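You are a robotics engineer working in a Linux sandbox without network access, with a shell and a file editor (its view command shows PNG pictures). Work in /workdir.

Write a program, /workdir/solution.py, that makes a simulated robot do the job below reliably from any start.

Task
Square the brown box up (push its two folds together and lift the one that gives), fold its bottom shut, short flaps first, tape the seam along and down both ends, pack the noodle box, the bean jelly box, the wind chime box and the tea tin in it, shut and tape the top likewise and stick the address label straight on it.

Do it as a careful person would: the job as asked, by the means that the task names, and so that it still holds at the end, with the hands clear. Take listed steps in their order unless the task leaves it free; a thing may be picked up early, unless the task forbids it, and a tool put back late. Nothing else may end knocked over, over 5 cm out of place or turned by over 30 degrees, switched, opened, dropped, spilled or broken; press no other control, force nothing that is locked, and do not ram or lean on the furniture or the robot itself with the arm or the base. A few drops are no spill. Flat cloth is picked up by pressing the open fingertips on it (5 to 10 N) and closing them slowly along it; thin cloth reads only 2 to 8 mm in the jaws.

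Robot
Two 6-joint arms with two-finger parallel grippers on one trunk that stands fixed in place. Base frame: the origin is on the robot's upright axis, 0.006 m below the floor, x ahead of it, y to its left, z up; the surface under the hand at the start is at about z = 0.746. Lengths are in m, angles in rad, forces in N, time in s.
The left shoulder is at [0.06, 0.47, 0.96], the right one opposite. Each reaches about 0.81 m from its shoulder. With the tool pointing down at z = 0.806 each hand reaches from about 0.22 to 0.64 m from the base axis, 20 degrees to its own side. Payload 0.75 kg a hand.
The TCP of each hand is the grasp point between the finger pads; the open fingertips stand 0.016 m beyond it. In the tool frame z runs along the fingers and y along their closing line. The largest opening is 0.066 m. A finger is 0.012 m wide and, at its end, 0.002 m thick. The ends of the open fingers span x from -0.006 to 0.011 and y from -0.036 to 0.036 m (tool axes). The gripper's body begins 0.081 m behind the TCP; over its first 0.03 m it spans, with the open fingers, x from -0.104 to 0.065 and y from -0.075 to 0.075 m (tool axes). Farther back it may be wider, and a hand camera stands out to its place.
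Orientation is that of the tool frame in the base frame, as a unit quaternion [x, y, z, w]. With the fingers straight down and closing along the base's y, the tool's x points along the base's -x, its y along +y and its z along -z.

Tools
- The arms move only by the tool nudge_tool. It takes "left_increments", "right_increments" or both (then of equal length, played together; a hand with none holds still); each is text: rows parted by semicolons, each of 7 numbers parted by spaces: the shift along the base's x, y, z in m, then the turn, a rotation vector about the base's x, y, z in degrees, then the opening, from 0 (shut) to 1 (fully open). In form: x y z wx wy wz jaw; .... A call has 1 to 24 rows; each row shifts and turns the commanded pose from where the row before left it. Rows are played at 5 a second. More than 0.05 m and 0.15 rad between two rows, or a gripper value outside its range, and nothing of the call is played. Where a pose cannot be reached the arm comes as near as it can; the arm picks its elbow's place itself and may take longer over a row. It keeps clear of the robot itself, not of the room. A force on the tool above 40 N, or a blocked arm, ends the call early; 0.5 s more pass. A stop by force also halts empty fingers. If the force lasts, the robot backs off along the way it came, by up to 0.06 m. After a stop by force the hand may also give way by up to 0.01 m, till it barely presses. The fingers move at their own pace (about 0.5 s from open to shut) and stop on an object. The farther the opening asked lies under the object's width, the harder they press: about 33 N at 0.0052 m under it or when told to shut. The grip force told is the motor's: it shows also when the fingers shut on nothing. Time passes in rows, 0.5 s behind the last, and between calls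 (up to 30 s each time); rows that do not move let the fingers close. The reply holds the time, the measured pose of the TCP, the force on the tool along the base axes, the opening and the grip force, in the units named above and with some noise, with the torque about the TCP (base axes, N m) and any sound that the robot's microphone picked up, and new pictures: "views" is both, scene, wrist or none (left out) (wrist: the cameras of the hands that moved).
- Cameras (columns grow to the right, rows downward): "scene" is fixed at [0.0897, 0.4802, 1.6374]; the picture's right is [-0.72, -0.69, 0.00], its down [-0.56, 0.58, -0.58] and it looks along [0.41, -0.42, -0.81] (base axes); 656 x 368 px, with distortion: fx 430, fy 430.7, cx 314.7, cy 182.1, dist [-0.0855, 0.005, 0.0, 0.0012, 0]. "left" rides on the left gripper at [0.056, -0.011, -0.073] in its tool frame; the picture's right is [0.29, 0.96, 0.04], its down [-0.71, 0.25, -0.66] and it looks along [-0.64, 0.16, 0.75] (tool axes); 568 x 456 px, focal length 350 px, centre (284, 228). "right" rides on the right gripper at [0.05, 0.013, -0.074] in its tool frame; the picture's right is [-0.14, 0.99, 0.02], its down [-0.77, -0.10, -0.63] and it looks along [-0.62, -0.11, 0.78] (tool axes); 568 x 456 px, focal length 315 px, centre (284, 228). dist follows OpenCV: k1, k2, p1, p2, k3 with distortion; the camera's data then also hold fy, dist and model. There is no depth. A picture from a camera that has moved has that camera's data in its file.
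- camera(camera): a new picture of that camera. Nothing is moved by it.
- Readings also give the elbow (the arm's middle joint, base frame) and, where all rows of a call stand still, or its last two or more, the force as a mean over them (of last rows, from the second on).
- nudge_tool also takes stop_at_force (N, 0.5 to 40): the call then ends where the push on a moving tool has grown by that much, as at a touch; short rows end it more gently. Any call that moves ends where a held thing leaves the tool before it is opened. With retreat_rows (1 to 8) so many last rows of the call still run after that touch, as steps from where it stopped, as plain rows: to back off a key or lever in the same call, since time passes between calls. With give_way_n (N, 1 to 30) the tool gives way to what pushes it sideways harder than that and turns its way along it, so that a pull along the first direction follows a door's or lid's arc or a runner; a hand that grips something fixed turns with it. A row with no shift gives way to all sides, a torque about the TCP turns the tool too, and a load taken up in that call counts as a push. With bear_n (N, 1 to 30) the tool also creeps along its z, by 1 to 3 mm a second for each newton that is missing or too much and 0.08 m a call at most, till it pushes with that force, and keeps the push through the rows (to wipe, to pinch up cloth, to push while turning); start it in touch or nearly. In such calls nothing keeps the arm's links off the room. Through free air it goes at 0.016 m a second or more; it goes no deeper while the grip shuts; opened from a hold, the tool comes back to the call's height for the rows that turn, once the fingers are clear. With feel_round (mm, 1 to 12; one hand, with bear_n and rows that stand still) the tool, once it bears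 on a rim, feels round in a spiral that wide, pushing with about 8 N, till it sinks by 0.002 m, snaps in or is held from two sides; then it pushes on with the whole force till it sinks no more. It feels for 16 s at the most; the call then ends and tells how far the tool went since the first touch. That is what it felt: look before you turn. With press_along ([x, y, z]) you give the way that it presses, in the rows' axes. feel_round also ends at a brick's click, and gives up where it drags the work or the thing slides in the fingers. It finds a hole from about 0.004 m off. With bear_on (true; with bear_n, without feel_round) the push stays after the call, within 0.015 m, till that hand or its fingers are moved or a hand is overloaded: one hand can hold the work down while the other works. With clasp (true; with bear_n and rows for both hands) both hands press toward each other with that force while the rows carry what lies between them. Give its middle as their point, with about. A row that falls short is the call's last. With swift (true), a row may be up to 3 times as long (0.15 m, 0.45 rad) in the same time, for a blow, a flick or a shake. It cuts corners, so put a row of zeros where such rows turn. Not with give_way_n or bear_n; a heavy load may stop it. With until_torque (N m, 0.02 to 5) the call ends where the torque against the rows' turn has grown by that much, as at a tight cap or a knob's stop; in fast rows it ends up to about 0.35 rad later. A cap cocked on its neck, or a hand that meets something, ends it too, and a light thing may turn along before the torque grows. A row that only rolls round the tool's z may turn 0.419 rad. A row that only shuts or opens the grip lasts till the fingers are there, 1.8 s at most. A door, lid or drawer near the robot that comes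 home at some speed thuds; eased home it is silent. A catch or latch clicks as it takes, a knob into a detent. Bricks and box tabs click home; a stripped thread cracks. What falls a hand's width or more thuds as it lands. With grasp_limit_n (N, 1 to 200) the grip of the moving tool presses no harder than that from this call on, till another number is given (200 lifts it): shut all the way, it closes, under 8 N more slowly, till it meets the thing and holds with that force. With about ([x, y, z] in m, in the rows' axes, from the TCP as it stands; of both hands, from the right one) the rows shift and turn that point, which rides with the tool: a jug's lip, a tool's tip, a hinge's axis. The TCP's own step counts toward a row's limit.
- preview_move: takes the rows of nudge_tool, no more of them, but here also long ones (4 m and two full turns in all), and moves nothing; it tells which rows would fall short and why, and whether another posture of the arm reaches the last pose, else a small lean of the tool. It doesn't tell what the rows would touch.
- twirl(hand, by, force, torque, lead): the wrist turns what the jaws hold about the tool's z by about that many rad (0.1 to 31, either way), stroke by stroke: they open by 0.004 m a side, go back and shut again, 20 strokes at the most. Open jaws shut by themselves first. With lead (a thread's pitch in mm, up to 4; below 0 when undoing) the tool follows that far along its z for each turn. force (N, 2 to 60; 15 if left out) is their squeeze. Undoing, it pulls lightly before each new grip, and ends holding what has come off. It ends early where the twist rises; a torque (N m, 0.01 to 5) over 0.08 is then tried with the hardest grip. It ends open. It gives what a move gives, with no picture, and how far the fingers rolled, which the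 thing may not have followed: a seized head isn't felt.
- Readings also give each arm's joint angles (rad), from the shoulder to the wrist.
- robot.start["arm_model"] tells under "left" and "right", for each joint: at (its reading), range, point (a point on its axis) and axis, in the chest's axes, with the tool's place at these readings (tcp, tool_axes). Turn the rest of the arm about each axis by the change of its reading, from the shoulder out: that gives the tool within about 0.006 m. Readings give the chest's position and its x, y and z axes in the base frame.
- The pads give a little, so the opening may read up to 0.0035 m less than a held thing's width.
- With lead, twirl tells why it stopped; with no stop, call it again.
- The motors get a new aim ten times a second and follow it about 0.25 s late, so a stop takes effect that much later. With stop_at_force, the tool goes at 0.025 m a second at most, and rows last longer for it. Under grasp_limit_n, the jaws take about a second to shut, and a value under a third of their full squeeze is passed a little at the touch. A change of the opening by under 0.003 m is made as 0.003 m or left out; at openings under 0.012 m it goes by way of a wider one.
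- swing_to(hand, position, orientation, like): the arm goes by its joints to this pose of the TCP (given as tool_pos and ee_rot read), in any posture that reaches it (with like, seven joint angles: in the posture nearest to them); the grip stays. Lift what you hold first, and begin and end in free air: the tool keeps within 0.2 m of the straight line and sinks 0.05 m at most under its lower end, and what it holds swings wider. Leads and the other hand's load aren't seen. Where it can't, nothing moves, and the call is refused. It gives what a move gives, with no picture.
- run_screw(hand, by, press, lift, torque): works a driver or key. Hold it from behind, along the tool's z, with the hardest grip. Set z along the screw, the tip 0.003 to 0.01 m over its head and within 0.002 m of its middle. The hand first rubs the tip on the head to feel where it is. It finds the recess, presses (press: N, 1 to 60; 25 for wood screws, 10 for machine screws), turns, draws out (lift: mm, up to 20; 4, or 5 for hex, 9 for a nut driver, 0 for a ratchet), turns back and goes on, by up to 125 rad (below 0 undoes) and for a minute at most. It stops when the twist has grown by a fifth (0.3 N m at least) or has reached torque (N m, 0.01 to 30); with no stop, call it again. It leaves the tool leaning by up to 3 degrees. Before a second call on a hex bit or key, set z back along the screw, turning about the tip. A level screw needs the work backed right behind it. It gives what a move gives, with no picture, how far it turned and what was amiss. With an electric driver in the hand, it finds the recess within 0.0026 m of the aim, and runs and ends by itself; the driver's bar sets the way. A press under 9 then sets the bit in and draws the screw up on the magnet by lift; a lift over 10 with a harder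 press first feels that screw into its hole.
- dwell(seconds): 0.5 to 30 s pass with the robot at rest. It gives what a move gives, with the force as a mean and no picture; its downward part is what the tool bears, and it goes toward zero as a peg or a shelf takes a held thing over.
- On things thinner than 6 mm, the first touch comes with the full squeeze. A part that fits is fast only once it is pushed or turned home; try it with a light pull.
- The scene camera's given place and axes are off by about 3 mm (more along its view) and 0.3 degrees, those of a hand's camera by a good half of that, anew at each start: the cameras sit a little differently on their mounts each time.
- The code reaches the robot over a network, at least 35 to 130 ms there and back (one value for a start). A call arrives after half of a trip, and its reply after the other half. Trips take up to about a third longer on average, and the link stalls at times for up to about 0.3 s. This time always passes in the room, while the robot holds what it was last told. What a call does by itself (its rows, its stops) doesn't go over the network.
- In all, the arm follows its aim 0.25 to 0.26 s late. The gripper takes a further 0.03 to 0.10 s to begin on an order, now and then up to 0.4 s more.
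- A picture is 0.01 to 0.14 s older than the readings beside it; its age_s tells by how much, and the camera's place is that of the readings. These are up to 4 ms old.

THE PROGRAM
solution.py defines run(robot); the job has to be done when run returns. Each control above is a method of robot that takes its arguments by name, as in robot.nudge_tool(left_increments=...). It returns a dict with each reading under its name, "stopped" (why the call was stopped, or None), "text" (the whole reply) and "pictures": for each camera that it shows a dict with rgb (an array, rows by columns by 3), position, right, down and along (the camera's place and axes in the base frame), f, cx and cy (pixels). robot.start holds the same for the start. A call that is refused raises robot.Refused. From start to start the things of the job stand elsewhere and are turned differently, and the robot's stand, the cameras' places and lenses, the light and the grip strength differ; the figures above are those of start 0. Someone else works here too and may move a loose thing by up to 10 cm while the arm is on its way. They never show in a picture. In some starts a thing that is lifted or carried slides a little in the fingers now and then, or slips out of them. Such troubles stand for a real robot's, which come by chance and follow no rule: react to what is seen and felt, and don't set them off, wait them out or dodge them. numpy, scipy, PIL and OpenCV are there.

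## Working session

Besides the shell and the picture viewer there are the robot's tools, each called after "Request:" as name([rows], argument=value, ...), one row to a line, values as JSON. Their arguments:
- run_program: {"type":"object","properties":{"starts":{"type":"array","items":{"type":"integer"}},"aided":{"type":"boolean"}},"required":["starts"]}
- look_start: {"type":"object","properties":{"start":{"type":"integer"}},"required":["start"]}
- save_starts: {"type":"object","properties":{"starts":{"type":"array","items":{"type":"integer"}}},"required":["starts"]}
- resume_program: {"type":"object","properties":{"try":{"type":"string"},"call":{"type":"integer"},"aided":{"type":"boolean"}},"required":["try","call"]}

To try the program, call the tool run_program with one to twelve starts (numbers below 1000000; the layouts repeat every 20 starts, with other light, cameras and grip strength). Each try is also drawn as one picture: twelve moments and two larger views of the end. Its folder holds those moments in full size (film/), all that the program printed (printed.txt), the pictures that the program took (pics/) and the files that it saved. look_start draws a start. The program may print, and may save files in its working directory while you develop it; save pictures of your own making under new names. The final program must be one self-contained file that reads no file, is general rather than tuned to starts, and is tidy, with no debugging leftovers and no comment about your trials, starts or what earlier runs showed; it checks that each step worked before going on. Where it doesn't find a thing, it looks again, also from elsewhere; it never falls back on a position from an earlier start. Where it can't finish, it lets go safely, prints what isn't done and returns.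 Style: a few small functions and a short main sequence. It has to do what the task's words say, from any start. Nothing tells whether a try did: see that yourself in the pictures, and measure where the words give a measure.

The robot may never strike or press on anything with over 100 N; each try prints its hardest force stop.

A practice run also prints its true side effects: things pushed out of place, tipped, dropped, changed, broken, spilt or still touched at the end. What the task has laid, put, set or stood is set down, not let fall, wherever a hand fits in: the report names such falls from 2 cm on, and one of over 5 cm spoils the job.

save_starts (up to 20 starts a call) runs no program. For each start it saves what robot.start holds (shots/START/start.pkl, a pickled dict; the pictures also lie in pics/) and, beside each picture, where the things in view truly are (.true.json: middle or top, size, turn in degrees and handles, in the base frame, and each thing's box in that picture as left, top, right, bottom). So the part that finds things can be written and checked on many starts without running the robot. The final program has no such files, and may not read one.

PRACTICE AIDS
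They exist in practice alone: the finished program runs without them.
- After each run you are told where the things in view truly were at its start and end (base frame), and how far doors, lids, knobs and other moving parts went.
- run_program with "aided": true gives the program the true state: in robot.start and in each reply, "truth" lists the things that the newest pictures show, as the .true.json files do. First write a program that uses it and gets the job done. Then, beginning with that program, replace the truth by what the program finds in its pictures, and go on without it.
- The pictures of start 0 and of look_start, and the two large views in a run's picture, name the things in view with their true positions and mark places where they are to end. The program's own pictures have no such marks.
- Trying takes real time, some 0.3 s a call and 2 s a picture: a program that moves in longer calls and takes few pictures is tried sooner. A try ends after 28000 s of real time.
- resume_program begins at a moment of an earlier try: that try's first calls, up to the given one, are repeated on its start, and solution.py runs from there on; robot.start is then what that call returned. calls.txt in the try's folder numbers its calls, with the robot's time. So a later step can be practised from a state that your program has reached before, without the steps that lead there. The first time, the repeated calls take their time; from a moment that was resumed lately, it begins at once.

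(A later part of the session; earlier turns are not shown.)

```bash
cd /workdir && cat src/a_geom.py src/b_arm.py
```

```text
"""Makes up a shipping box with two arms, packs it, tapes it shut and labels it.

Poses are 4 x 4 matrices in the robot's base frame. Lengths are in m, joint angles in rad and
all other angles in degrees.
"""
import itertools
import re
from collections import namedtuple
from contextlib import suppress
from functools import cached_property, lru_cache, partial

import cv2
import numpy as np
from scipy.optimize import differential_evolution, least_squares
from scipy.sparse.csgraph import dijkstra
from scipy.spatial.transform import Rotation


class Trouble(Exception):
    """A step did not work."""


class OutOfReach(Trouble):
    """An arm fell short of a pose."""


class Blocked(Trouble):
    """An arm was stopped on its way."""


class Missed(Trouble):
    """A thing was not where the hand went for it, or did not stay in the fingers."""


# ---------------------------------------------------------------- geometry

X, Y, Z = np.eye(3)
BASE = np.eye(4)
CUBE = np.array(list(itertools.product((-0.5, 0.5), repeat=3)))
DRUM = np.array([(np.cos(a) / 2, np.sin(a) / 2, z) for z in (-0.5, 0.5) for a in np.arange(24) * np.pi / 12])


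def vec(*values):
    return np.array(values, float)


def norm(v):
    return float(np.linalg.norm(v))


def unit(v):
    return np.asarray(v, float) / norm(v)


def sin(degrees):
    return np.sin(np.radians(degrees))


def cos(degrees):
    return np.cos(np.radians(degrees))


def wrap(degrees, period=360):
    return (degrees + period / 2) % period - period / 2


def rot(rotation_vector):
    return cv2.Rodrigues(np.asarray(rotation_vector, float))[0]


def rotvec(T):
    return Rotation.from_matrix(T[:3, :3]).as_rotvec()


def pose(p, R=BASE[:3, :3]):
    T = np.eye(4)
    T[:3, :3], T[:3, 3] = R, p
    return T


def shift(*p):
    return pose(np.ravel(p))


def turn(axis, degrees):
    return pose(0, rot(axis * np.radians(degrees)))


def level(x, y, z, yaw):
    """The pose of a thing that lies level."""
    return shift(x, y, z) @ turn(Z, yaw)


def yaw_of(T):
    return float(np.degrees(np.arctan2(T[1, 0], T[0, 0])))


def inv(T):
    return pose(-T[:3, :3].T @ T[:3, 3], T[:3, :3].T)


def apply(T, points):
    return np.asarray(points, float) @ T[:3, :3].T + T[:3, 3]


def pointing(p, z, y):
    """The pose at p with its z axis along z and its y axis as near to y as can be."""
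    z = unit(z)
    x = unit(np.cross(y, z))
    return pose(p, np.column_stack([x, np.cross(z, x), z]))


def blend(A, B, t):
    return pose(A[:3, 3] * (1 - t) + B[:3, 3] * t, rot(rotvec(B @ inv(A)) * t) @ A[:3, :3])


def apart(A, B):
    """Distance and angle (rad) between two poses."""
    return vec(norm(A[:3, 3] - B[:3, 3]), np.arccos(np.clip((np.sum(A[:3, :3] * B[:3, :3]) - 1) / 2, -1, 1)))


def densely(way):
    """The poses of a way, and more between them."""
    return [blend(A, B, t) for A, B in zip(way, way[1:])
            for t in np.linspace(0, 1, int(apart(A, B)[0] / 0.035) + 1, endpoint=False)] + [way[-1]]


class Block(namedtuple("Block", "T size shape", defaults=[CUBE])):
    """A cuboid or a cylinder, centred on its pose."""

    @property
    def corners(self):
        return apply(self.T, self.shape * self.size)

    @property
    def skin(self):
        return skin(self.corners) if len(self.shape) == len(CUBE) else self.corners

    def moved(self, T):
        return self._replace(T=T @ self.T)

    def gaps(self, points):
        """How far outside each of the points lies."""
        local = np.abs((points - self.T[:3, 3]) @ self.T[:3, :3]).T
        if len(self.shape) > len(CUBE):
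            local[0], local[1] = np.hypot(local[0], local[1]), 0
        x, y, z = local - self.size[:, None] / 2
        return (np.sqrt(np.maximum(x, 0) ** 2 + np.maximum(y, 0) ** 2 + np.maximum(z, 0) ** 2)
                + np.minimum(np.maximum(np.maximum(x, y), z), 0))


def span(T, low, high, shape=CUBE):
    """The block between two opposite corners that are given in the frame T."""
    return Block(T @ shift(np.add(low, high) / 2), np.abs(np.subtract(high, low)), shape)


def skin(corners, spacing=0.012):
    """Points all over the faces of a body with eight corners."""
    counts = [int(norm(corners[k] - corners[0]) / spacing) + 2 for k in (4, 2, 1)]
    grid = np.array(list(itertools.product(*(np.linspace(-1, 1, n) for n in counts))))
    grid = grid[np.abs(grid).max(1) > 0.999]
    return np.prod(0.5 + grid[:, None] * CUBE, axis=2) @ corners


def skins(blocks):
    return np.vstack([block.skin for block in blocks])


def clearances(points, blocks, enough=0.03):
    """The least gap between the points and each block; a gap over `enough` counts as that."""
    middle = points.mean(0, keepdims=True)
    reach = np.sqrt(np.square(points - middle).sum(1).max()) + enough
    return np.array([block.gaps(points).min(initial=enough) if block.gaps(middle) < reach else enough for block in blocks])


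def clearance(points, blocks, enough=0.03):
    return clearances(points, blocks, enough).min(initial=enough)


# ---------------------------------------------------------------- arms

UPPER_ARM, FOREARM, HAND, CRANK = 0.3059, 0.300, 0.200, 0.1965
JOINT_LOW = vec(-1.0, -1.78, 0.06, -3.0, -1.8, -3.0)
JOINT_HIGH = vec(2.0, 1.19, 3.05, 3.0, 2.15, 3.0)
FRICTION = vec(0.0026, 0.009, 0.007, 0.002, 0.004, 0.003)  # how far a joint trails its command
LOAD_FRICTION = vec(0, 0.44, 0, 0, 0, 0)  # and how much more, as a share of its sag
STIFFNESS = vec(110, 230, 700, 85, 140, 16)  # N m / rad
LEVER = vec(0.5, 0.5, 0.4, 0.2, 0.22, 0.12)  # about how far a joint moves the hand, m / rad
PARKED = vec(-0.1, -0.4, 1.8, 0, 1.6, 0)
OPEN = 0.066
TIP = shift(0.003, 0, 0.016)  # midway between the fingertips, in the tool frame

Plan = namedtuple("Plan", "cost q way opening choice")


def tip_at(T, p, z, y):
    """The tool pose with the fingertips at p, the fingers along z and closing along y, all in the frame T."""
    return T @ pointing(p, z, y) @ inv(TIP)


def finger_parts(opening):
    """The corners of the two fingers in the tool frame."""
    sections = [((-0.002, 0.008), (0.0, 0.002), 0.016), ((-0.03, 0.03), (0.005, 0.031), -0.054),
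                ((-0.03, 0.03), (0.0, 0.031), -0.072)]
    return [np.array([(xs[i], side * (opening / 2 + ys[j]), z) for i in (0, 1) for j in (0, 1) for xs, ys, z in ends])
            for side in (-1, 1) for ends in zip(sections, sections[1:])]


PALM = [span(BASE, low, high).corners for low, high in (
    ((-0.02, -0.075, -0.096), (0.02, 0.075, -0.072)), ((-0.035, -0.04, -0.2), (0.035, 0.04, -0.096)),
    ((0.02, -0.03, -0.11), (0.068, 0.03, -0.067)), ((-0.117, -0.027, -0.145), (-0.035, 0.027, -0.092)))]


@lru_cache(maxsize=None)
def hand_skin(opening):
    return np.vstack([skin(part, 0.011) for part in finger_parts(opening)] + [skin(part, 0.016) for part in PALM])


class Arm:
    """Kinematics and state of one arm. Joint angles are the true ones unless named otherwise."""

    def __init__(self, name, start):
        self.name = name
        self.sign = -1.0 if name == "left" else 1.0
        self.shoulder = np.add(start["chest position"], start["arm_model"][name]["point"][1])
        tool = pose(start[name + "_tool_pos"], Rotation.from_quat(start[name + "_ee_rot"]).as_matrix())
        self.camera = inv(tool) @ camera_pose(start["pictures"][name])
        self.mount_error = BASE
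        self.offset = np.zeros(6)  # true joint angles less their readings
        self.opening, self.busy = OPEN, False  # it is busy while it holds the box down
        self.carry()
        self.read(start)
        self.lose_track()

    def read(self, reply):
        self.reading = np.delete(reply[self.name + "_joint angles"], 2)
        self.width, self.squeeze = reply[self.name + "_gripper_width"], reply[self.name + "_grasp_force"]

    def lose_track(self):
        """Guess the commanded pose from the readings, till the next swing sets it anew."""
        self.lost = True
        self.trim = np.zeros(6)  # lasting difference between reading and command
        self.lead = np.zeros(6)  # how far the command runs ahead to overcome friction
        self.wanted = self.reading
        self.command = self.step_to(self.q)

    def carry(self, thing=None):
        """Note what the hand holds, given in the tool frame."""
        self.held, self.cargo, self.weight = (thing, thing.blocks(), thing.kind.weight) if thing else (None, [], 0.0)
        self.cargo_skin = [block.skin for block in self.cargo]

    @property
    def q(self):
        return self.reading + self.offset

    @property
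    def goal(self):
        return self.wanted + self.offset

    @property
    def at(self):
        """Where the tool is."""
        return self.fk(self.q)

    @property
    def aim(self):
        """Where the tool was last sent."""
        return self.fk(self.goal)

    def links(self, q):
        """Elbow, wrist and tool pose."""
        base = rot(Z * self.sign * q[0])
        elbow = self.shoulder + base @ vec(np.sin(q[1] + CRANK), 0, np.cos(q[1] + CRANK)) * UPPER_ARM
        fore = base @ rot(Y * (q[1] + q[2]))
        wrist = elbow + fore[:, 2] * FOREARM
        R = fore @ rot(Z * self.sign * q[3]) @ rot(Y * q[4]) @ rot(Z * self.sign * q[5])
        return elbow, wrist, pose(wrist + R[:, 2] * HAND, R)

    def fk(self, q):
        return self.links(q)[2]

    def postures(self, T):
        """All joint angles that put the tool at T."""
        w = T[:3, 3] - T[:3, 2] * HAND - self.shoulder
        d = norm(w)
        if not 0.19 < d < UPPER_ARM + FOREARM - 0.006:
            return []
        yaw, lean = np.arctan2(w[1], w[0]), np.arctan2(np.hypot(w[0], w[1]), w[2])
        upper = lean - np.arccos((UPPER_ARM ** 2 + d * d - FOREARM ** 2) / (2 * UPPER_ARM * d)) - CRANK
        fore = lean + np.arccos((FOREARM ** 2 + d * d - UPPER_ARM ** 2) / (2 * FOREARM * d))
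        M = (rot(Z * yaw) @ rot(Y * fore)).T @ T[:3, :3]
        both = [vec(self.sign * yaw, upper, fore - upper, self.sign * np.arctan2(k * M[1, 2], k * M[0, 2]),
                    k * np.arccos(np.clip(M[2, 2], -1, 1)), self.sign * np.arctan2(k * M[2, 1], -k * M[2, 0]))
                for k in (1, -1)]
        return [q for q in both if np.all((JOINT_LOW < q - self.offset) & (q - self.offset < JOINT_HIGH))]

    def ik(self, T, near):
        found = self.postures(T)
        if not found:
            raise Trouble(f"the {self.name} hand cannot reach {T[:3, 3].round(3)}")
        return min(found, key=lambda q: np.abs(q - near).sum())

    def strain(self, q):
        """How awkward a posture is: stretched, near a straight wrist, near a stop or with the elbow out. 1 is the most to use."""
        stretch = norm(self.links(q)[1] - self.shoulder) + 0.009 * self.weight
        to_stop = np.minimum(q - self.offset - JOINT_LOW, JOINT_HIGH - q + self.offset).min()
        elbow_out = -np.sin(q[1]) * np.sin(q[0]) * (self.sign < 0)
        return max((stretch - 0.5) / 0.075, (0.45 - abs(q[4] - self.offset[4])) / 0.25, (0.3 - to_stop) / 0.27, elbow_out / 0.2,
                   -q[1] / 0.7, 0)

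    def give(self, q, force, point):
        """How far the joints give under a force at a point of the tool frame."""
        elbow, wrist, T = self.links(q)
        across = rot(Z * self.sign * q[0]) @ Y
        axes = [Z * self.sign, across, across, unit(wrist - elbow) * self.sign,
                T[:3, :3] @ rot(-Z * self.sign * q[5]) @ Y, T[:3, 2] * self.sign]
        levers = apply(T, point) - [self.shoulder, self.shoulder, elbow, wrist, wrist, wrist]
        return np.sum(np.cross(levers, force) * axes, axis=1) / STIFFNESS

    def pressing(self, T, force, point=TIP[:3, 3]):
        """The pose to aim at so that the tool, held up at T, presses with that force, or as hard as the force limit allows."""
        outward = abs(force @ unit(T[:3, 3] - self.shoulder))  # this way the joints' friction counts toward the limit
        force = force / max((norm(force) + 0.7 * outward) / 33, 1)
        return next((self.fk(q + self.give(q, force, point)) for q in self.postures(T)), T)

    def sag(self, q):
        """How far the joints give under the weight of the arm and its cargo."""
        elbow, wrist, T = self.links(q)
        out = rot(Z * self.sign * q[0]) @ X
        hand, fore = T[:3, 3] - wrist, unit(wrist - elbow)
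        pitch_axis = T[:3, :3] @ rot(-Z * self.sign * q[5]) @ Y
        a, b, c = (elbow - self.shoulder) @ out, (wrist - elbow) @ out, hand @ out
        own = vec(0, 0.065 * a + 0.012 * b + 0.016 * c + 0.0065, 0.008 * (b + c) + 0.0036,
                  -0.04 * self.sign * np.cross(fore, hand)[2], -0.017 * np.cross(pitch_axis, hand)[2], 0)
        return own + (self.give(q, -self.weight * Z, self.cargo[0].T[:3, 3]) if self.weight else 0)

    def step_to(self, q):
        """Make q the goal and return the command that brings the arm there."""
        sag = self.sag(q)
        friction = FRICTION + LOAD_FRICTION * sag
        self.lead = np.clip(self.lead + 4 * (q - self.goal), -friction, friction)
        self.wanted = q - self.offset
        return self.fk(self.wanted + self.lead - sag - self.trim)

    def hand_points(self, T, opening):
        """Points on the hand and its cargo."""
        return apply(T, np.vstack([hand_skin(round(opening, 3))] + self.cargo_skin))

    def limbs(self, q):
        """Upper arm and forearm as blocks."""
        elbow, wrist, _ = self.links(q)
        across = rot(Z * self.sign * q[0]) @ Y
        return [Block(pointing((a + b) / 2, b - a, across), vec(thick, 0.09, 0.35))
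                for a, b, thick in ((self.shoulder, elbow, 0.13), (elbow, wrist, 0.07))]

    def blocks(self, q):
        """The whole arm as an obstacle."""
        T = self.fk(q)
        hand = [span(T, part.min(0), part.max(0)) for part in finger_parts(self.opening) + PALM]
        return hand + self.limbs(q) + [block.moved(T) for block in self.cargo]

    def choose(self, way_of, blocks, touched=(), breaks=(), **ranges):
        """The best of the ways way_of(**choice), for all choices from the ranges; early values are preferred.

        A way is a list of tool poses, with free travel at its breaks; one of the ranges is the opening. Only the ends of the fingers may come
        near the touched blocks. A cost over 1 tells that the way is too tight or too far off.
        """
        best = Plan(np.inf, None, [self.aim], self.opening, None)
        for ranks in sorted(itertools.product(*(range(len(values)) for values in ranges.values())), key=sum):
            if 0.02 * sum(ranks) > best.cost:
                break
            choice = {name: values[k] for (name, values), k in zip(ranges.items(), ranks)}
            way, points = way_of(**choice), hand_skin(round(choice["opening"], 3))
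            parts = np.split(np.array(way), breaks)
            efforts = [self.effort(part) for part in parts]
            cost, q = max(effort for effort, _ in efforts) + 0.02 * sum(ranks), efforts[0][1]
            tight = 0.0
            for T in itertools.chain.from_iterable(map(densely, parts)):
                if cost + tight >= best.cost:
                    break
                room = min(clearance(self.hand_points(T, choice["opening"]), blocks),
                           clearance(apply(T, points[points[:, 2] < -0.03]), touched))
                tight = max(tight, max(1.2 - room / 0.012, 0) ** 2)
            if cost + tight < best.cost:
                best = Plan(cost + tight, q, way, choice["opening"], choice)
        return best

    def follow(self, way, q):
        """The postures along a way that is begun in the posture q."""
        return list(itertools.accumulate(way[1:], lambda near, T: self.ik(T, near), initial=q))

    def effort(self, way):
        """How hard it is on the arm to follow a way, and the posture to begin it in."""
        options = [(np.inf, None)]
        for q in self.postures(way[0]):
            try:
                path = self.follow(way, q)
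            except Trouble:
                continue
            flips = any(np.abs(b - a)[3:].max() > 1.2 + 1.5 * apart(A, B)[1]
                        for a, b, A, B in zip(path, path[1:], way, way[1:]))
            if not flips:
                options.append((0.7 * max(map(self.strain, path)) ** 3 + 0.08 * norm((q - self.goal) * LEVER), q))
        return min(options, key=lambda option: option[0])

    def exits(self, q):
        """Postures by which the hand may get from q out into free air."""
        T = self.fk(q)
        out = unit((T[:3, 3] - self.shoulder) * (1, 1, 0))
        steps = [up * (Z - out * up) + aside * np.cross(Z, out) - back * T[:3, 2]
                 for back, aside, up in itertools.product((0, 0.05), (0, 0.05, -0.05), (0, 0.06, 0.14, 0.24))]
        near = [self.ik(shift(step) @ T, q) for step in steps[1:] if self.postures(shift(step) @ T)]
        high = [vec(pan, *lift, *q[3:]) for pan in (q[0], 0.15, 0.5) for lift in ((-0.1, 1.6), (-0.1, 1.2))]
        return [k for k in near + high if self.strain(k) <= max(1, self.strain(q))]

    def route(self, q, blocks, tight=False):
        """The shortest chain of joint moves from the present goal to q that keeps clear of the blocks.

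        Near its ends it may come as near to each block as it is there, and a tight route as near to all as to the nearest.
        """
        def room(k):
            forearm = self.limbs(k)[1].corners
            gaps = np.minimum(clearances(self.hand_points(self.fk(k), max(self.opening, self.width)), blocks),
                              clearances(np.vstack(np.linspace(forearm[::2], forearm[1::2], 8)), blocks) + 0.01)
            return gaps.min(initial=1) if tight else gaps

        def free(k):
            first, last = (gaps - 0.003 + 0.06 * norm((k - end) * LEVER) for end, gaps in ends)
            return np.all(room(k) > np.minimum(first, last).clip(max=0.02))

        @lru_cache(maxsize=None)
        def barred(a, b):
            between = np.linspace(nodes[a], nodes[b], int(lengths[a, b] / 0.014) + 2)
            return not all(map(free, np.random.default_rng(0).permutation(between)))

        ends = [(k, room(k)) for k in (self.goal, q)]
        nodes = np.array([self.goal, q, *filter(free, self.exits(self.goal) + self.exits(q))])
        lengths = np.linalg.norm((nodes - nodes[:, None]) * LEVER, axis=2) + 0.01
        while (onward := dijkstra(lengths, indices=1, return_predecessors=True)[1])[0] >= 0:
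            chain = [0]
            while chain[-1] != 1 and not barred(chain[-1], onward[chain[-1]]):
                chain.append(onward[chain[-1]])
            if chain[-1] == 1:
                return nodes[chain]
            lengths[onward[chain[-1]], chain[-1]] = np.inf
        if tight:
            raise Trouble(f"there is no clear way for the {self.name} arm")
        return self.route(q, blocks, tight=True)


def row_text(A, B, opening):
    return " ".join(f"{v:.6f}" for v in (*(B - A)[:3, 3], *np.degrees(rotvec(B @ inv(A))), min(opening / OPEN, 1)))


class Motion:
    """Moves both arms."""

    def __init__(self, robot):
        self.robot, self.heard = robot, []
        self.left, self.right = self.arms = Arm("left", robot.start), Arm("right", robot.start)

    def other(self, arm):
        return self.right if arm is self.left else self.left

    def call(self, control, arms=(), **arguments):
        """Use one of the robot's controls, which moves the given arms."""
        try:
            reply = getattr(self.robot, control)(**arguments)
        except self.robot.Refused as refusal:
            raise Trouble(f"the robot refused a move: {refusal}")
        for arm in self.arms:
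            arm.read(reply)
        self.heard += re.findall(r"\w+", "".join(re.findall(r"heard:(.*)", reply["text"])))
        if reply["stopped"] or "out of reach" in reply["text"] and "grasp_limit_n" not in arguments:
            for arm in arms:
                arm.lose_track()
            kind = Missed if "left the tool" in reply["text"] else OutOfReach if "out of reach" in reply["text"] else Blocked
            raise kind(f"a move was cut short: {reply['stopped'] or 'out of reach'}")
        return reply

    def wait(self, seconds):
        self.call("dwell", seconds=seconds)

    def swing(self, arm, q):
        """Go to q through free air; this also makes the commanded pose known."""
        arm.command, arm.lost = arm.step_to(q), False
        self.call("swing_to", [arm], hand=arm.name, position=arm.command[:3, 3].tolist(),
                  orientation=Rotation.from_matrix(arm.command[:3, :3]).as_quat().tolist(),
                  like=np.insert(q - arm.offset, 2, 0).tolist())

    def play(self, paths, **options):
        """Follow joint paths, one for each arm that moves; the shorter path waits at its end."""
        rows = {arm: [] for arm in paths}
        for arm, path in paths.items():
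            if arm.lost:
                self.swing(arm, path[0])
        for k in range(max(map(len, paths.values()))):
            targets = {arm: arm.step_to(path[min(k, len(path) - 1)]) for arm, path in paths.items()}
            parts = max(int(max(apart(arm.command, T) / (0.048, 0.145))) + 1 for arm, T in targets.items())
            for arm, T in targets.items():
                way = [blend(arm.command, T, part / parts) for part in range(parts + 1)]
                rows[arm] += [row_text(A, B, arm.opening) for A, B in zip(way, way[1:])]
                arm.command = T
        count = len(next(iter(rows.values())))
        for chunk in np.array_split(np.arange(count), (count + 23) // 24):
            texts = {arm.name + "_increments": ";".join(rows[arm][k] for k in chunk) for arm in paths}
            self.call("nudge_tool", paths, **texts, **options)

    def move(self, ways, speed=0.1):
        """Go along straight lines through the given poses, the arms keeping in step."""
        paths = {arm: [arm.goal] for arm in ways}
        for targets in zip(*ways.values()):
            legs = {arm: (arm.fk(paths[arm][-1]), T) for arm, T in zip(ways, targets)}
            parts = max(int(max(apart(*leg) / (speed / 5, min(speed * 1.4, 0.13)))) + 1 for leg in legs.values())
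            for (arm, leg), k in itertools.product(legs.items(), range(parts)):
                paths[arm].append(arm.ik(blend(*leg, (k + 1) / parts), paths[arm][-1]))
                if np.abs(paths[arm][-1] - paths[arm][-2]).max() > 0.7:
                    raise Trouble(f"the {arm.name} wrist would flip")
        self.play({arm: path[1:] for arm, path in paths.items()})

    def go(self, arm, *way, speed=0.1):
        self.move({arm: way}, speed)

    def travel(self, arm, q, blocks):
        """Go to the posture q by a clear route."""
        blocks = blocks + self.other(arm).blocks(self.other(arm).q)
        arm.trim = arm.trim / 2
        for last_try in (False, False, True):
            chain = arm.route(q, blocks)
            pace = np.maximum(LEVER / (0.025 if arm.cargo else 0.045), 1 / 0.16)
            path = [k for a, b in zip(chain, chain[1:]) for k in np.linspace(a, b, int(norm((b - a) * pace)) + 2)][1:]
            try:
                return self.play({arm: path})
            except Blocked:
                reached = np.argmin([norm((k - arm.q) * LEVER) for k in path])
                self.swing(arm, path[max(reached - 2, 0)])
                raise
            except OutOfReach:
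                if last_try:
                    raise

    def settle(self, *arms):
        """In free air, take out what is left between goal and reading."""
        for _ in range(3):
            off = [arm for arm in arms if max(apart(arm.at, arm.aim) / (0.0025, 0.02)) > 1]
            if not off:
                return
            for arm in off:
                error = arm.q - arm.goal
                arm.trim = np.clip(arm.trim + 0.6 * error, -0.04, 0.04)
                arm.lead = arm.lead - 4 * error
            self.play({arm: [arm.goal] for arm in off})

    def grip(self, arms, opening, force=200):
        for arm in arms:
            arm.opening = opening
        self.play({arm: [arm.goal] * 2 for arm in arms}, grasp_limit_n=force)
```

```bash
cd /workdir && cat src/d_things.py src/e_bench.py
```

```text
# ---------------------------------------------------------------- the things of the job

BROWN = tinted(36, 13, 0.26, 0.62)
CARD, FLAP = 0.004, 0.0813
SHORT, LONG = [0, 2], [1, 3]  # the walls, counted round the box from the one on its +x side
HALF = (0.115, 0.08, 0.115, 0.08)  # from the box's middle to the inside of each wall
HINGE = (0.0465, 0.0505, 0.0465, 0.0505)  # from the middle of each wall to its flaps
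END, SIDE, TOP = HALF[0] + CARD, HALF[1] + CARD, HINGE[1] + CARD  # the outside of the shut box, from its middle
ACROSS = -90  # the yaw at which each hand has one end of the box before it
ASLANT = -37  # the yaw at which the right hand can go all along the seam


class Carton:
    """The brown box. Its x runs along the seams and its z toward the end that is being worked on."""

    def __init__(self, T, corner=2.0, upper=(0, 0, 0, 0), lower=(0, 0, 0, 0)):
        self.T, self.corner = T, corner  # the corner angle is 90 when the box is square
        self.upper, self.lower = vec(*upper), vec(*lower)  # how far each flap is folded inward

    def wall(self, k):
        """The frame in the middle of a wall's inner face, with x outward."""
        if k in SHORT:
            return self.T @ turn(Z, 90 * k) @ level(HALF[k], 0, 0, self.corner - 90)
        return self.T @ turn(Z, 90 * k) @ shift(HALF[k] * sin(self.corner), -HALF[k] * cos(self.corner), 0)

    def walls(self):
        return [span(self.wall(k), (0, -HALF[k - 1], -HINGE[k]), (CARD, HALF[k - 1], HINGE[k])) for k in range(4)]

    def rim(self, k, end=1):
        return self.wall(k) @ shift(0, 0, end * HINGE[k])

    def hinge(self, k, end=1):
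        """The frame in the middle of a flap's crease, with the flap along its z and x out of its outer face."""
        return self.rim(k, end) @ turn(Y, -self.upper[k] if end > 0 else self.lower[k])

    def flaps(self, end):
        return [span(self.hinge(k, end), (0, 0.0027 - HALF[k - 1], 0), (CARD, HALF[k - 1] - 0.0027, end * FLAP))
                for k in range(4)]

    def blocks(self):
        return self.walls() + self.flaps(1) + self.flaps(-1)

    def holds(self, thing):
        return self.lower.min() > 45 and np.all(np.abs((inv(self.T) @ thing.T)[:2, 3]) < HALF[:2])

    def at(self, T):
        return Carton(T, self.corner, self.upper, self.lower)

    def resting(self, height):
        """The same box, raised or lowered so that it rests on that height."""
        return self.at(shift(0, 0, height - min(block.corners[:, 2].min() for block in self.blocks())) @ self.T)


def lying_carton(x, y, table, yaw, corner):
    return Carton(level(x, y, table + CARD + HALF[1] * sin(corner), yaw) @ turn(X, 90), corner)


BLUE, WINE = tinted(217, 12, 0.3), tinted(-1, 16, 0.27, 0.62)
CREAM = both(tinted(48, 16, 0.11, 0.3), lambda view: ramp(view.lightness, 0.4, 0.55))
GREEN, GOLD, MINT = tinted(103, 20, 0.2), tinted(52, 12, 0.25), tinted(145, 18, 0.15)
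RED, ORANGE = tinted(2, 13, 0.62), tinted(35, 11, 0.75)


class Kind:
    """A loose thing. Its frame is on the table; the fingers close along its y."""

    size, yaws = vec(), range(0, 180, 5)
    spins, pitches = (0, 180), (0, 10, -10, 20, -20, 15, 25, 30, -30, 38, 45, 52, 60)  # how the hand may be turned and leant on it
    force, weight, merged = 12, 1.0, True
    enough = 0.62  # so much of its outline has to agree with the pictures

    def __init__(self, name, colour, **traits):
        self.__dict__.update(name=name, colour=colour, **traits)

    def bulk(self, size):
        """The room that it takes up."""
        return [Block(shift(0, 0, size[2] / 2), size, CUBE if len(self.yaws) > 1 else DRUM)]

    def body(self, size):
        """The parts whose outline, in its colour, tells exactly where it is."""
        return self.bulk(size)

    @cached_property
    def marks(self):
        """The parts, with their colours, that tell it from other things."""
        return [(self.bulk(self.size)[0], filled(self.colour))]

    def hold(self, size):
        """Where the fingertips take it."""
        return vec(0, 0, size[2] - 0.018)

    def openings(self, size):
        return [min(size[1] + play, OPEN) for play in (0.015, 0.009)]


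class Thing(namedtuple("Thing", "kind T size")):
    def blocks(self):
        return [block.moved(self.T) for block in self.kind.bulk(self.size)]

    def body(self):
        return [block.moved(self.T) for block in self.kind.body(self.size)]

    def moved(self, T):
        return self._replace(T=T @ self.T)

    def lying(self):
        return self._replace(T=level(*self.T[:3, 3], yaw_of(self.T)))


def patch(width, height, shape=CUBE):
    return Block(shift(0, 0, height), vec(width, width, 0), shape)


NOODLES = Kind("noodle box", BLUE, size=vec(0.17, 0.05, 0.032))
JELLY = Kind("bean jelly box", WINE, size=vec(0.125, 0.044, 0.03))
CHIME = Kind("wind chime box", either(CREAM, white), size=vec(0.055, 0.055, 0.054), spins=(0, 90, 180, 270),
             yaws=range(0, 90, 5), marks=[(patch(0.054, 0.02), filled(CREAM)), (patch(0.024, 0.054), printed)], merged=False,
             body=lambda size: [Block(shift(0, 0, size[2] / 2), size), Block(shift(0, 0, size[2]), size * (1, 1, 0))])
TIN = Kind("tea tin", either(GREEN, GOLD), size=vec(0.05, 0.05, 0.07), spins=range(0, 360, 30), yaws=(0,), enough=0.45,
           marks=[(patch(0.05, 0.015, DRUM), filled(GREEN)), (patch(0.05, 0.066, DRUM), filled(GOLD))])
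GOODS = (NOODLES, JELLY, CHIME, TIN)

HANDLE = span(BASE, (-0.1524, -0.0267, 0.0153), (-0.0236, -0.0073, 0.0427))
ROLL = span(BASE, (-0.017, -0.045, 0.005), (0.091, 0.063, 0.054), DRUM)
HUB = span(BASE, (-0.001, -0.029, 0.054), (0.075, 0.047, 0.055), DRUM)
ROLLER = span(BASE, (0.1295, -0.0625, 0.003), (0.1535, -0.0385, 0.055), DRUM)
NOSE = span(BASE, (0.06, -0.055, 0.0), (0.14, -0.015, 0.055))
GUN = Kind("tape gun", either(RED, ORANGE), yaws=range(0, 360, 6), spins=(180, 175, 185, 170, 190), force=200, weight=4.7,
           enough=0.45, marks=[(HUB, RED), (HANDLE, RED)], body=lambda size: [ROLL, HANDLE], openings=lambda size: [0.04],
           bulk=lambda size: [ROLL, ROLLER, NOSE, HANDLE], hold=lambda size: vec(-0.033, -0.017, 0.021))

SHEET = span(BASE, (-0.038, -0.057, 0.075), (0.038, 0.057, 0.0755))
HEADER = span(BASE, (-0.038, 0.037, 0.075), (0.038, 0.057, 0.075))
FEEDER = span(BASE, (-0.06, -0.033, 0), (0.06, 0.085, 0.075))
OVERHANG = span(BASE, (-0.04, -0.059, 0.02), (0.04, 0, 0.076))
LABEL = Kind("address label", either(white, MINT), yaws=range(0, 360, 6), body=lambda size: [SHEET], enough=0.5,
             marks=[(SHEET, either(white, MINT)), (HEADER, MINT), (FEEDER, filled(dark))], bulk=lambda size: [OVERHANG, FEEDER])


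# ---------------------------------------------------------------- looking

CEILING = 0.085  # nothing loose stands higher on the table; the hands travel above it
DEPTH = 0.47  # of the part of the table that is worked on
SWING = 0.165  # the radius that the box needs to be turned round
SPOTS = {"left": [(0.43, 0.0), (0.35, 0.3), (0.58, 0.3), (0.42, 0.48)], "right": [(0.43, -0.06), (0.33, -0.33), (0.52, -0.42)]}


def slight(change):
    return pose(change[:3], rot(change[3:]))


class Bench(Motion):
    """The robot with what it knows of the table and of the things on it."""

    def __init__(self, robot):
        super().__init__(robot)
        self.table = shift(0.3, 0, 0.746)  # a pose on its front edge, with x inward
        self.clutter = np.zeros((1, 3))  # places where the table was not seen to be bare
        self.box, self.things = None, {}
        self.gun_place = None  # where the tape gun was taken from, till it is put back
        self.gun_slid = np.zeros(3)  # how far it has been slid from its own place
        self.scene_camera = Block(camera_pose(robot.start["pictures"]["scene"]), vec(0.12, 0.06, 0.06))
        self.scene_error, self.greys = BASE, {}

    def room(self):
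        """The robot's platform, the scene camera, the back of the table and the walls at its ends."""
        return [span(BASE, (-0.4, -0.6, 0), (0.178, 0.6, 0.83)), self.scene_camera, span(self.table, (DEPTH + 0.02, -1, 0), (1, 1, 0.3)),
                span(self.table, (-1, 0.61, 0), (1, 1, 1)), span(self.table, (-1, -1, 0), (1, -0.68, 1))]

    def top(self, height=0.0):
        return span(self.table, (0, -1, -0.3), (1, 1, height))

    def loose(self, but=None):
        return [block for kind, thing in self.things.items() if kind is not but for block in thing.blocks()]

    def carton(self):
        return self.box.blocks() if self.box else []

    @cached_property
    def work_spot(self):
        """The place nearest to the robot where the box can be turned round on the table."""
        def drawback(spot):
            return norm(spot - wanted) - 4 * clearance(vec(*spot, self.table[2, 3])[None], self.things[LABEL].blocks(), SWING)

        wanted = vec(max(np.interp(self.table[0, 3], (0.285, 0.365), (0.42, 0.47)), self.table[0, 3] + 0.105), -0.025)
        return min((wanted + (x, y) for x in np.arange(0, 0.04, 0.01) for y in np.arange(-0.06, 0.06, 0.01)), key=drawback)

    def headroom(self, T):
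        """How far a hand at T has to rise to be above all that is around it, with what it holds."""
        near = [block for block in self.carton() if block.gaps(T[None, :3, 3]) < 0.15]
        return max(max(block.corners[:, 2].max() for block in near + [self.top(CEILING)]) + 0.07 - T[2, 3], 0.04)

    def reach(self, arm, plan):
        """Bring the hand to the first pose of a plan."""
        if plan.cost > 2:
            raise Trouble(f"the {arm.name} hand has no room or no reach")
        arm.opening = arm.opening if arm.cargo else plan.opening
        self.travel(arm, plan.q, self.room() + self.carton() + [self.top(CEILING)])

    def snap(self, arm=None):
        """A picture by a hand's camera or by the scene camera."""
        name = arm.name if arm else "scene"
        self.wait(0.5)
        view = View(self.robot.camera(camera=name)["pictures"][name], self.arms, arm)
        view.correct(self.scene_error)
        self.greys[name] = (self.greys.get(name, [np.ones((1, 3))]) + [view.table_grey(self.table[2, 3])])[:10]
        view.white = np.median(np.vstack(self.greys[name]), axis=0)
        return view

    def look(self, arm, target, side=0, elevation=55, distance=0.33, roll=0):
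        """A picture of a point, taken about so far round from the arm's own direction and so steeply."""
        def way_of(opening, aside, steeper, farther):
            bearing = np.degrees(np.arctan2(*(target - arm.shoulder)[1::-1])) + (side + aside) * arm.sign
            gaze = (turn(Z, bearing) @ turn(Y, elevation + steeper))[:3, 0]
            eye = pointing(target - (distance + farther) * gaze, gaze, np.cross(Z, gaze)) @ turn(Z, roll * arm.sign)
            return [eye @ inv(pointing(arm.camera[:3, 3], (0.005, 0, 0.03) - arm.camera[:3, 3], Y))]

        other = self.other(arm)
        blocks = self.room() + self.carton() + [self.top(CEILING + 0.02)] + other.blocks(other.q)
        self.reach(arm, arm.choose(way_of, blocks, opening=[OPEN], aside=(0, 15, -15, 30, -30), steeper=(0, -8, 8, -16, 20, 32),
                                   farther=(0, 0.04, 0.08)))
        return self.snap(arm)

    def scan(self):
        """Pictures of the whole table."""
        views = []
        for arm in self.free_arms():
            views += [self.look(arm, vec(*spot, self.table[2, 3]), 0, 62, 0.43) for spot in SPOTS[arm.name]]
            self.park(arm)
        return views + [self.snap()]

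    def park(self, arm):
        self.reach(arm, Plan(0, PARKED, None, OPEN, None))

    def calibrate(self, views):
        """Find the flat box, and learn from pictures of it how far off the joints' readings and the cameras are."""
        flat = span(shift(0, 0, self.table[2, 3]), (-0.195, -0.13, 0), (0.195, 0.13, 0.01))
        x, y, yaw = search(views, [(flat, BROWN)], [view.hidden() for view in views], range(-180, 0, 4))[0]
        close = []
        for arm in self.arms:
            for side, elevation, roll in ((45, 55, -30), (0, 45, -90), (0, 52, 0), (-45, 55, 30), (0, 45, 90)):
                close.append(self.look(arm, vec(x, y, flat.T[2, 3]), side, elevation, 0.36, roll))
            self.park(arm)
        close.append(self.snap())

        def blocks_of(values):
            self.scene_error = slight(values[4:10])
            for arm, errors in zip(self.arms, values[10:].reshape(2, 12)):
                arm.offset, arm.mount_error = errors[:6], slight(errors[6:])
            for view in close:
                view.correct(self.scene_error)
            return lying_carton(*values[:4], 2).blocks()

        per_arm = [0.025, 0.004, 0.004, 0.05, 0.03, 0.04, 0.0015, 0.0015, 0.0025, 0.003, 0.003, 0.003]
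        doubt = vec(0.02, 0.02, 0.012, 5, 0.003, 0.003, 0.005, 0.005, 0.005, 0.005, *per_arm * 2)
        result = fit(close, blocks_of, vec(x, y, self.table[2, 3], yaw, *[0] * 30), doubt, BROWN,
                     [view.hidden() for view in close], (70, 40, 20, 8, 4, 2))
        blocks_of(result.values)
        for view in views:
            view.correct(self.scene_error)
        self.box, self.table = lying_carton(*result.values[:4], 2), shift(self.table[0, 3], 0, result.values[2])
        return result

    def find_edge(self, views):
        """Find the table's front edge, before which the floor shows dark."""
        seen = from_above(views, dark, [view.hidden() for view in views], self.table[2, 3])
        darkness = np.nansum(seen - 0.5, 0) / (np.isfinite(seen).sum(0) + 0.5) * (np.abs(MAP[..., 1]) < 0.42)
        yaws, depths = np.arange(-15, 16), np.arange(0, 0.5, MAP_CELL)
        before = np.cumsum([np.histogram(MAP @ turn(Z, yaw)[:3, 0], depths, weights=darkness)[0] for yaw in yaws], axis=1)
        i, j = np.unravel_index(before.argmax(), before.shape)
        self.table = turn(Z, yaws[i]) @ shift(depths[j + 1], 0, self.table[2, 3])

    def locate(self, kind, views, near=None):
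        """The likeliest place of a thing in the views, and the share of its outline that agrees with it."""
        allowed = np.all(np.abs(apply(inv(self.table), MAP)[..., :2] - (DEPTH / 2, 0)) < (DEPTH / 2, 0.6), axis=2)
        if near:
            allowed &= np.linalg.norm(MAP[..., :2] - near.T[:2, 3], axis=2) < 0.15
        marks = [(block.moved(shift(0, 0, self.table[2, 3])), colour) for block, colour in kind.marks]
        places = search(views, marks, [view.hidden() for view in views], kind.yaws, allowed)
        return max((self.refine(Thing(kind, level(x, y, self.table[2, 3], yaw), kind.size), views) for x, y, yaw in places),
                   key=lambda found: found[1])

    def refine(self, thing, views, size_doubt=0.05, reaches=(16, 10, 5, 3, 2)):
        def thing_of(values):
            return Thing(kind, level(*values[:2], thing.T[2, 3], values[2]), values[3:])

        kind = thing.kind
        result = fit(views, lambda values: thing_of(values).body(),
                     vec(*thing.T[:2, 3], yaw_of(thing.T), *thing.size), vec(0.015, 0.015, 15, *kind.size * size_doubt),
                     kind.colour, [view.hidden() for view in views], reaches, kind.merged)
        return thing_of(result.values), result.share

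    def find(self, kind):
        """Look closely at a thing: where it was, then from other sides, then wherever a scan shows it."""
        likely = self.things[kind]
        for sides in ((-25, 25), (50, 0), (-25, 25), (-50, 0)):
            views = [self.look(self.nearest_arm(likely.T), likely.T[:3, 3] + 0.03 * Z, side, 58, 0.3) for side in sides]
            found, share = self.locate(kind, views, likely)
            if share > kind.enough:
                self.things[kind] = found
                return found
            if sides[0] > 0:
                likely = self.locate(kind, self.scan())[0]
        raise Trouble(f"the {kind.name} is not to be found")

    def free_arms(self):
        return [arm for arm in self.arms if not (arm.busy or arm.cargo)]

    def nearest_arm(self, T):
        return min(self.free_arms(), key=lambda arm: norm(T[:3, 3] - arm.shoulder))

    def find_box(self, corner=0.1, flaps=0.1):
        """Look at the box, which is about as expected, from both sides. The arguments tell how unsure its angles are."""
        def box_of(values):
            T = shift(*values[:2], 0) @ pose(old.T[:3, 3]) @ turn(Z, values[2]) @ pose(0, old.T[:3, :3])
            return Carton(T, old.corner + values[3], old.upper + values[4:8], old.lower + values[8:]).resting(self.table[2, 3])

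        def blocks_of(values):
            return box_of(values).blocks()

        old, views, guess = self.box, [], np.zeros(12)
        doubt, colour = vec(0.02, 0.02, 8, corner, *[flaps] * 4, *[3] * 4), either(BROWN, ORANGE)
        for side, elevation, enough in ((0, 45, 0.7), (25, 35, 0.66), (-25, 55, 0.62)):
            views += [self.look(arm, box_of(guess).T[:3, 3], side, elevation, 0.38) for arm in self.free_arms()] + [self.snap()]
            hidden = [view.hidden(self.loose()) for view in views]
            fit_from = partial(fit, views, blocks_of, doubt=doubt, colour=colour, hidden=hidden, reaches=(40, 24, 12, 6, 3, 2))
            results = [fit_from(guess)]
            if side:
                results.append(fit_from(rough_fit(views, blocks_of, doubt * (8, 8, 5, 4, 8, 8, 8, 8, 1, 1, 1, 1), colour, hidden)))
            if best_fit(results).share < 0.85:
                results.append(fit_from(best_fit(results).values))
            if best_fit(results).share > enough:
                self.box = box_of(best_fit(results).values)
                return self.box
        raise Trouble("the box is not as it should be")

    def survey(self):
        """Find the table and everything on it."""
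        for arm in self.arms:
            self.swing(arm, PARKED)
        for _ in range(3):
            views = self.scan()
            if self.calibrate(views).share > 0.7:
                break
        else:
            raise Trouble("the flat box is not to be found")
        self.find_edge(views)
        for kind in (*GOODS, GUN, LABEL):
            self.things[kind], share = self.locate(kind, views)
            if share < kind.enough:
                self.find(kind)
        self.find_clutter(views)

    def look_round(self):
        """See whether any of the things outside the box has been moved."""
        views = self.scan()
        for kind in [kind for kind, thing in self.things.items() if not self.box.holds(thing)]:
            found, share = self.locate(kind, views)
            if share > kind.enough:
                self.things[kind] = found

    def find_clutter(self, views):
        """Note where the table is not seen to be bare: evenly grey, all the way from its front edge or from the box."""
        def bare(view):
            shade = cv2.GaussianBlur(np.log(view.lightness + 0.05), (0, 0), 1.2)
            even = (cv2.morphologyEx(shade, cv2.MORPH_GRADIENT, np.ones((5, 5))) < 0.05) & (view.tint[1] < 0.14)
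            patches = cv2.connectedComponents(cv2.erode(np.uint8(even), np.ones((5, 5))))[1]
            start = view.cover([block.corners for block in surely_table]) > 0
            return np.where(start.any(), np.isin(patches, patches[start]) & (patches > 0), np.nan)

        known, cells = self.loose() + self.carton(), MAP + self.table[2, 3] * Z
        surely_table = [span(self.table, (0.02, y, 0), (0.04, y + 0.1, 0)) for y in np.arange(-0.5, 0.4, 0.1)]
        surely_table += [Block(self.things[kind].T, (kind.size + 0.06) * (1, 1, 0)) for kind in GOODS]
        surely_table.append(Block(self.box.T, vec(0.3, 0, 0.35)))
        seen = from_above(views, bare, [view.hidden(known) for view in views], self.table[2, 3])
        gaps = np.min([block.gaps(np.vstack(cells)) for block in known], axis=0).reshape(seen[0].shape)
        covered = np.uint8((np.nansum(seen - 0.3, 0) <= 0) & (gaps > 0.025))
        self.clutter = cells[cv2.morphologyEx(covered, cv2.MORPH_OPEN, np.ones((13, 13))) > 0][::3]
```

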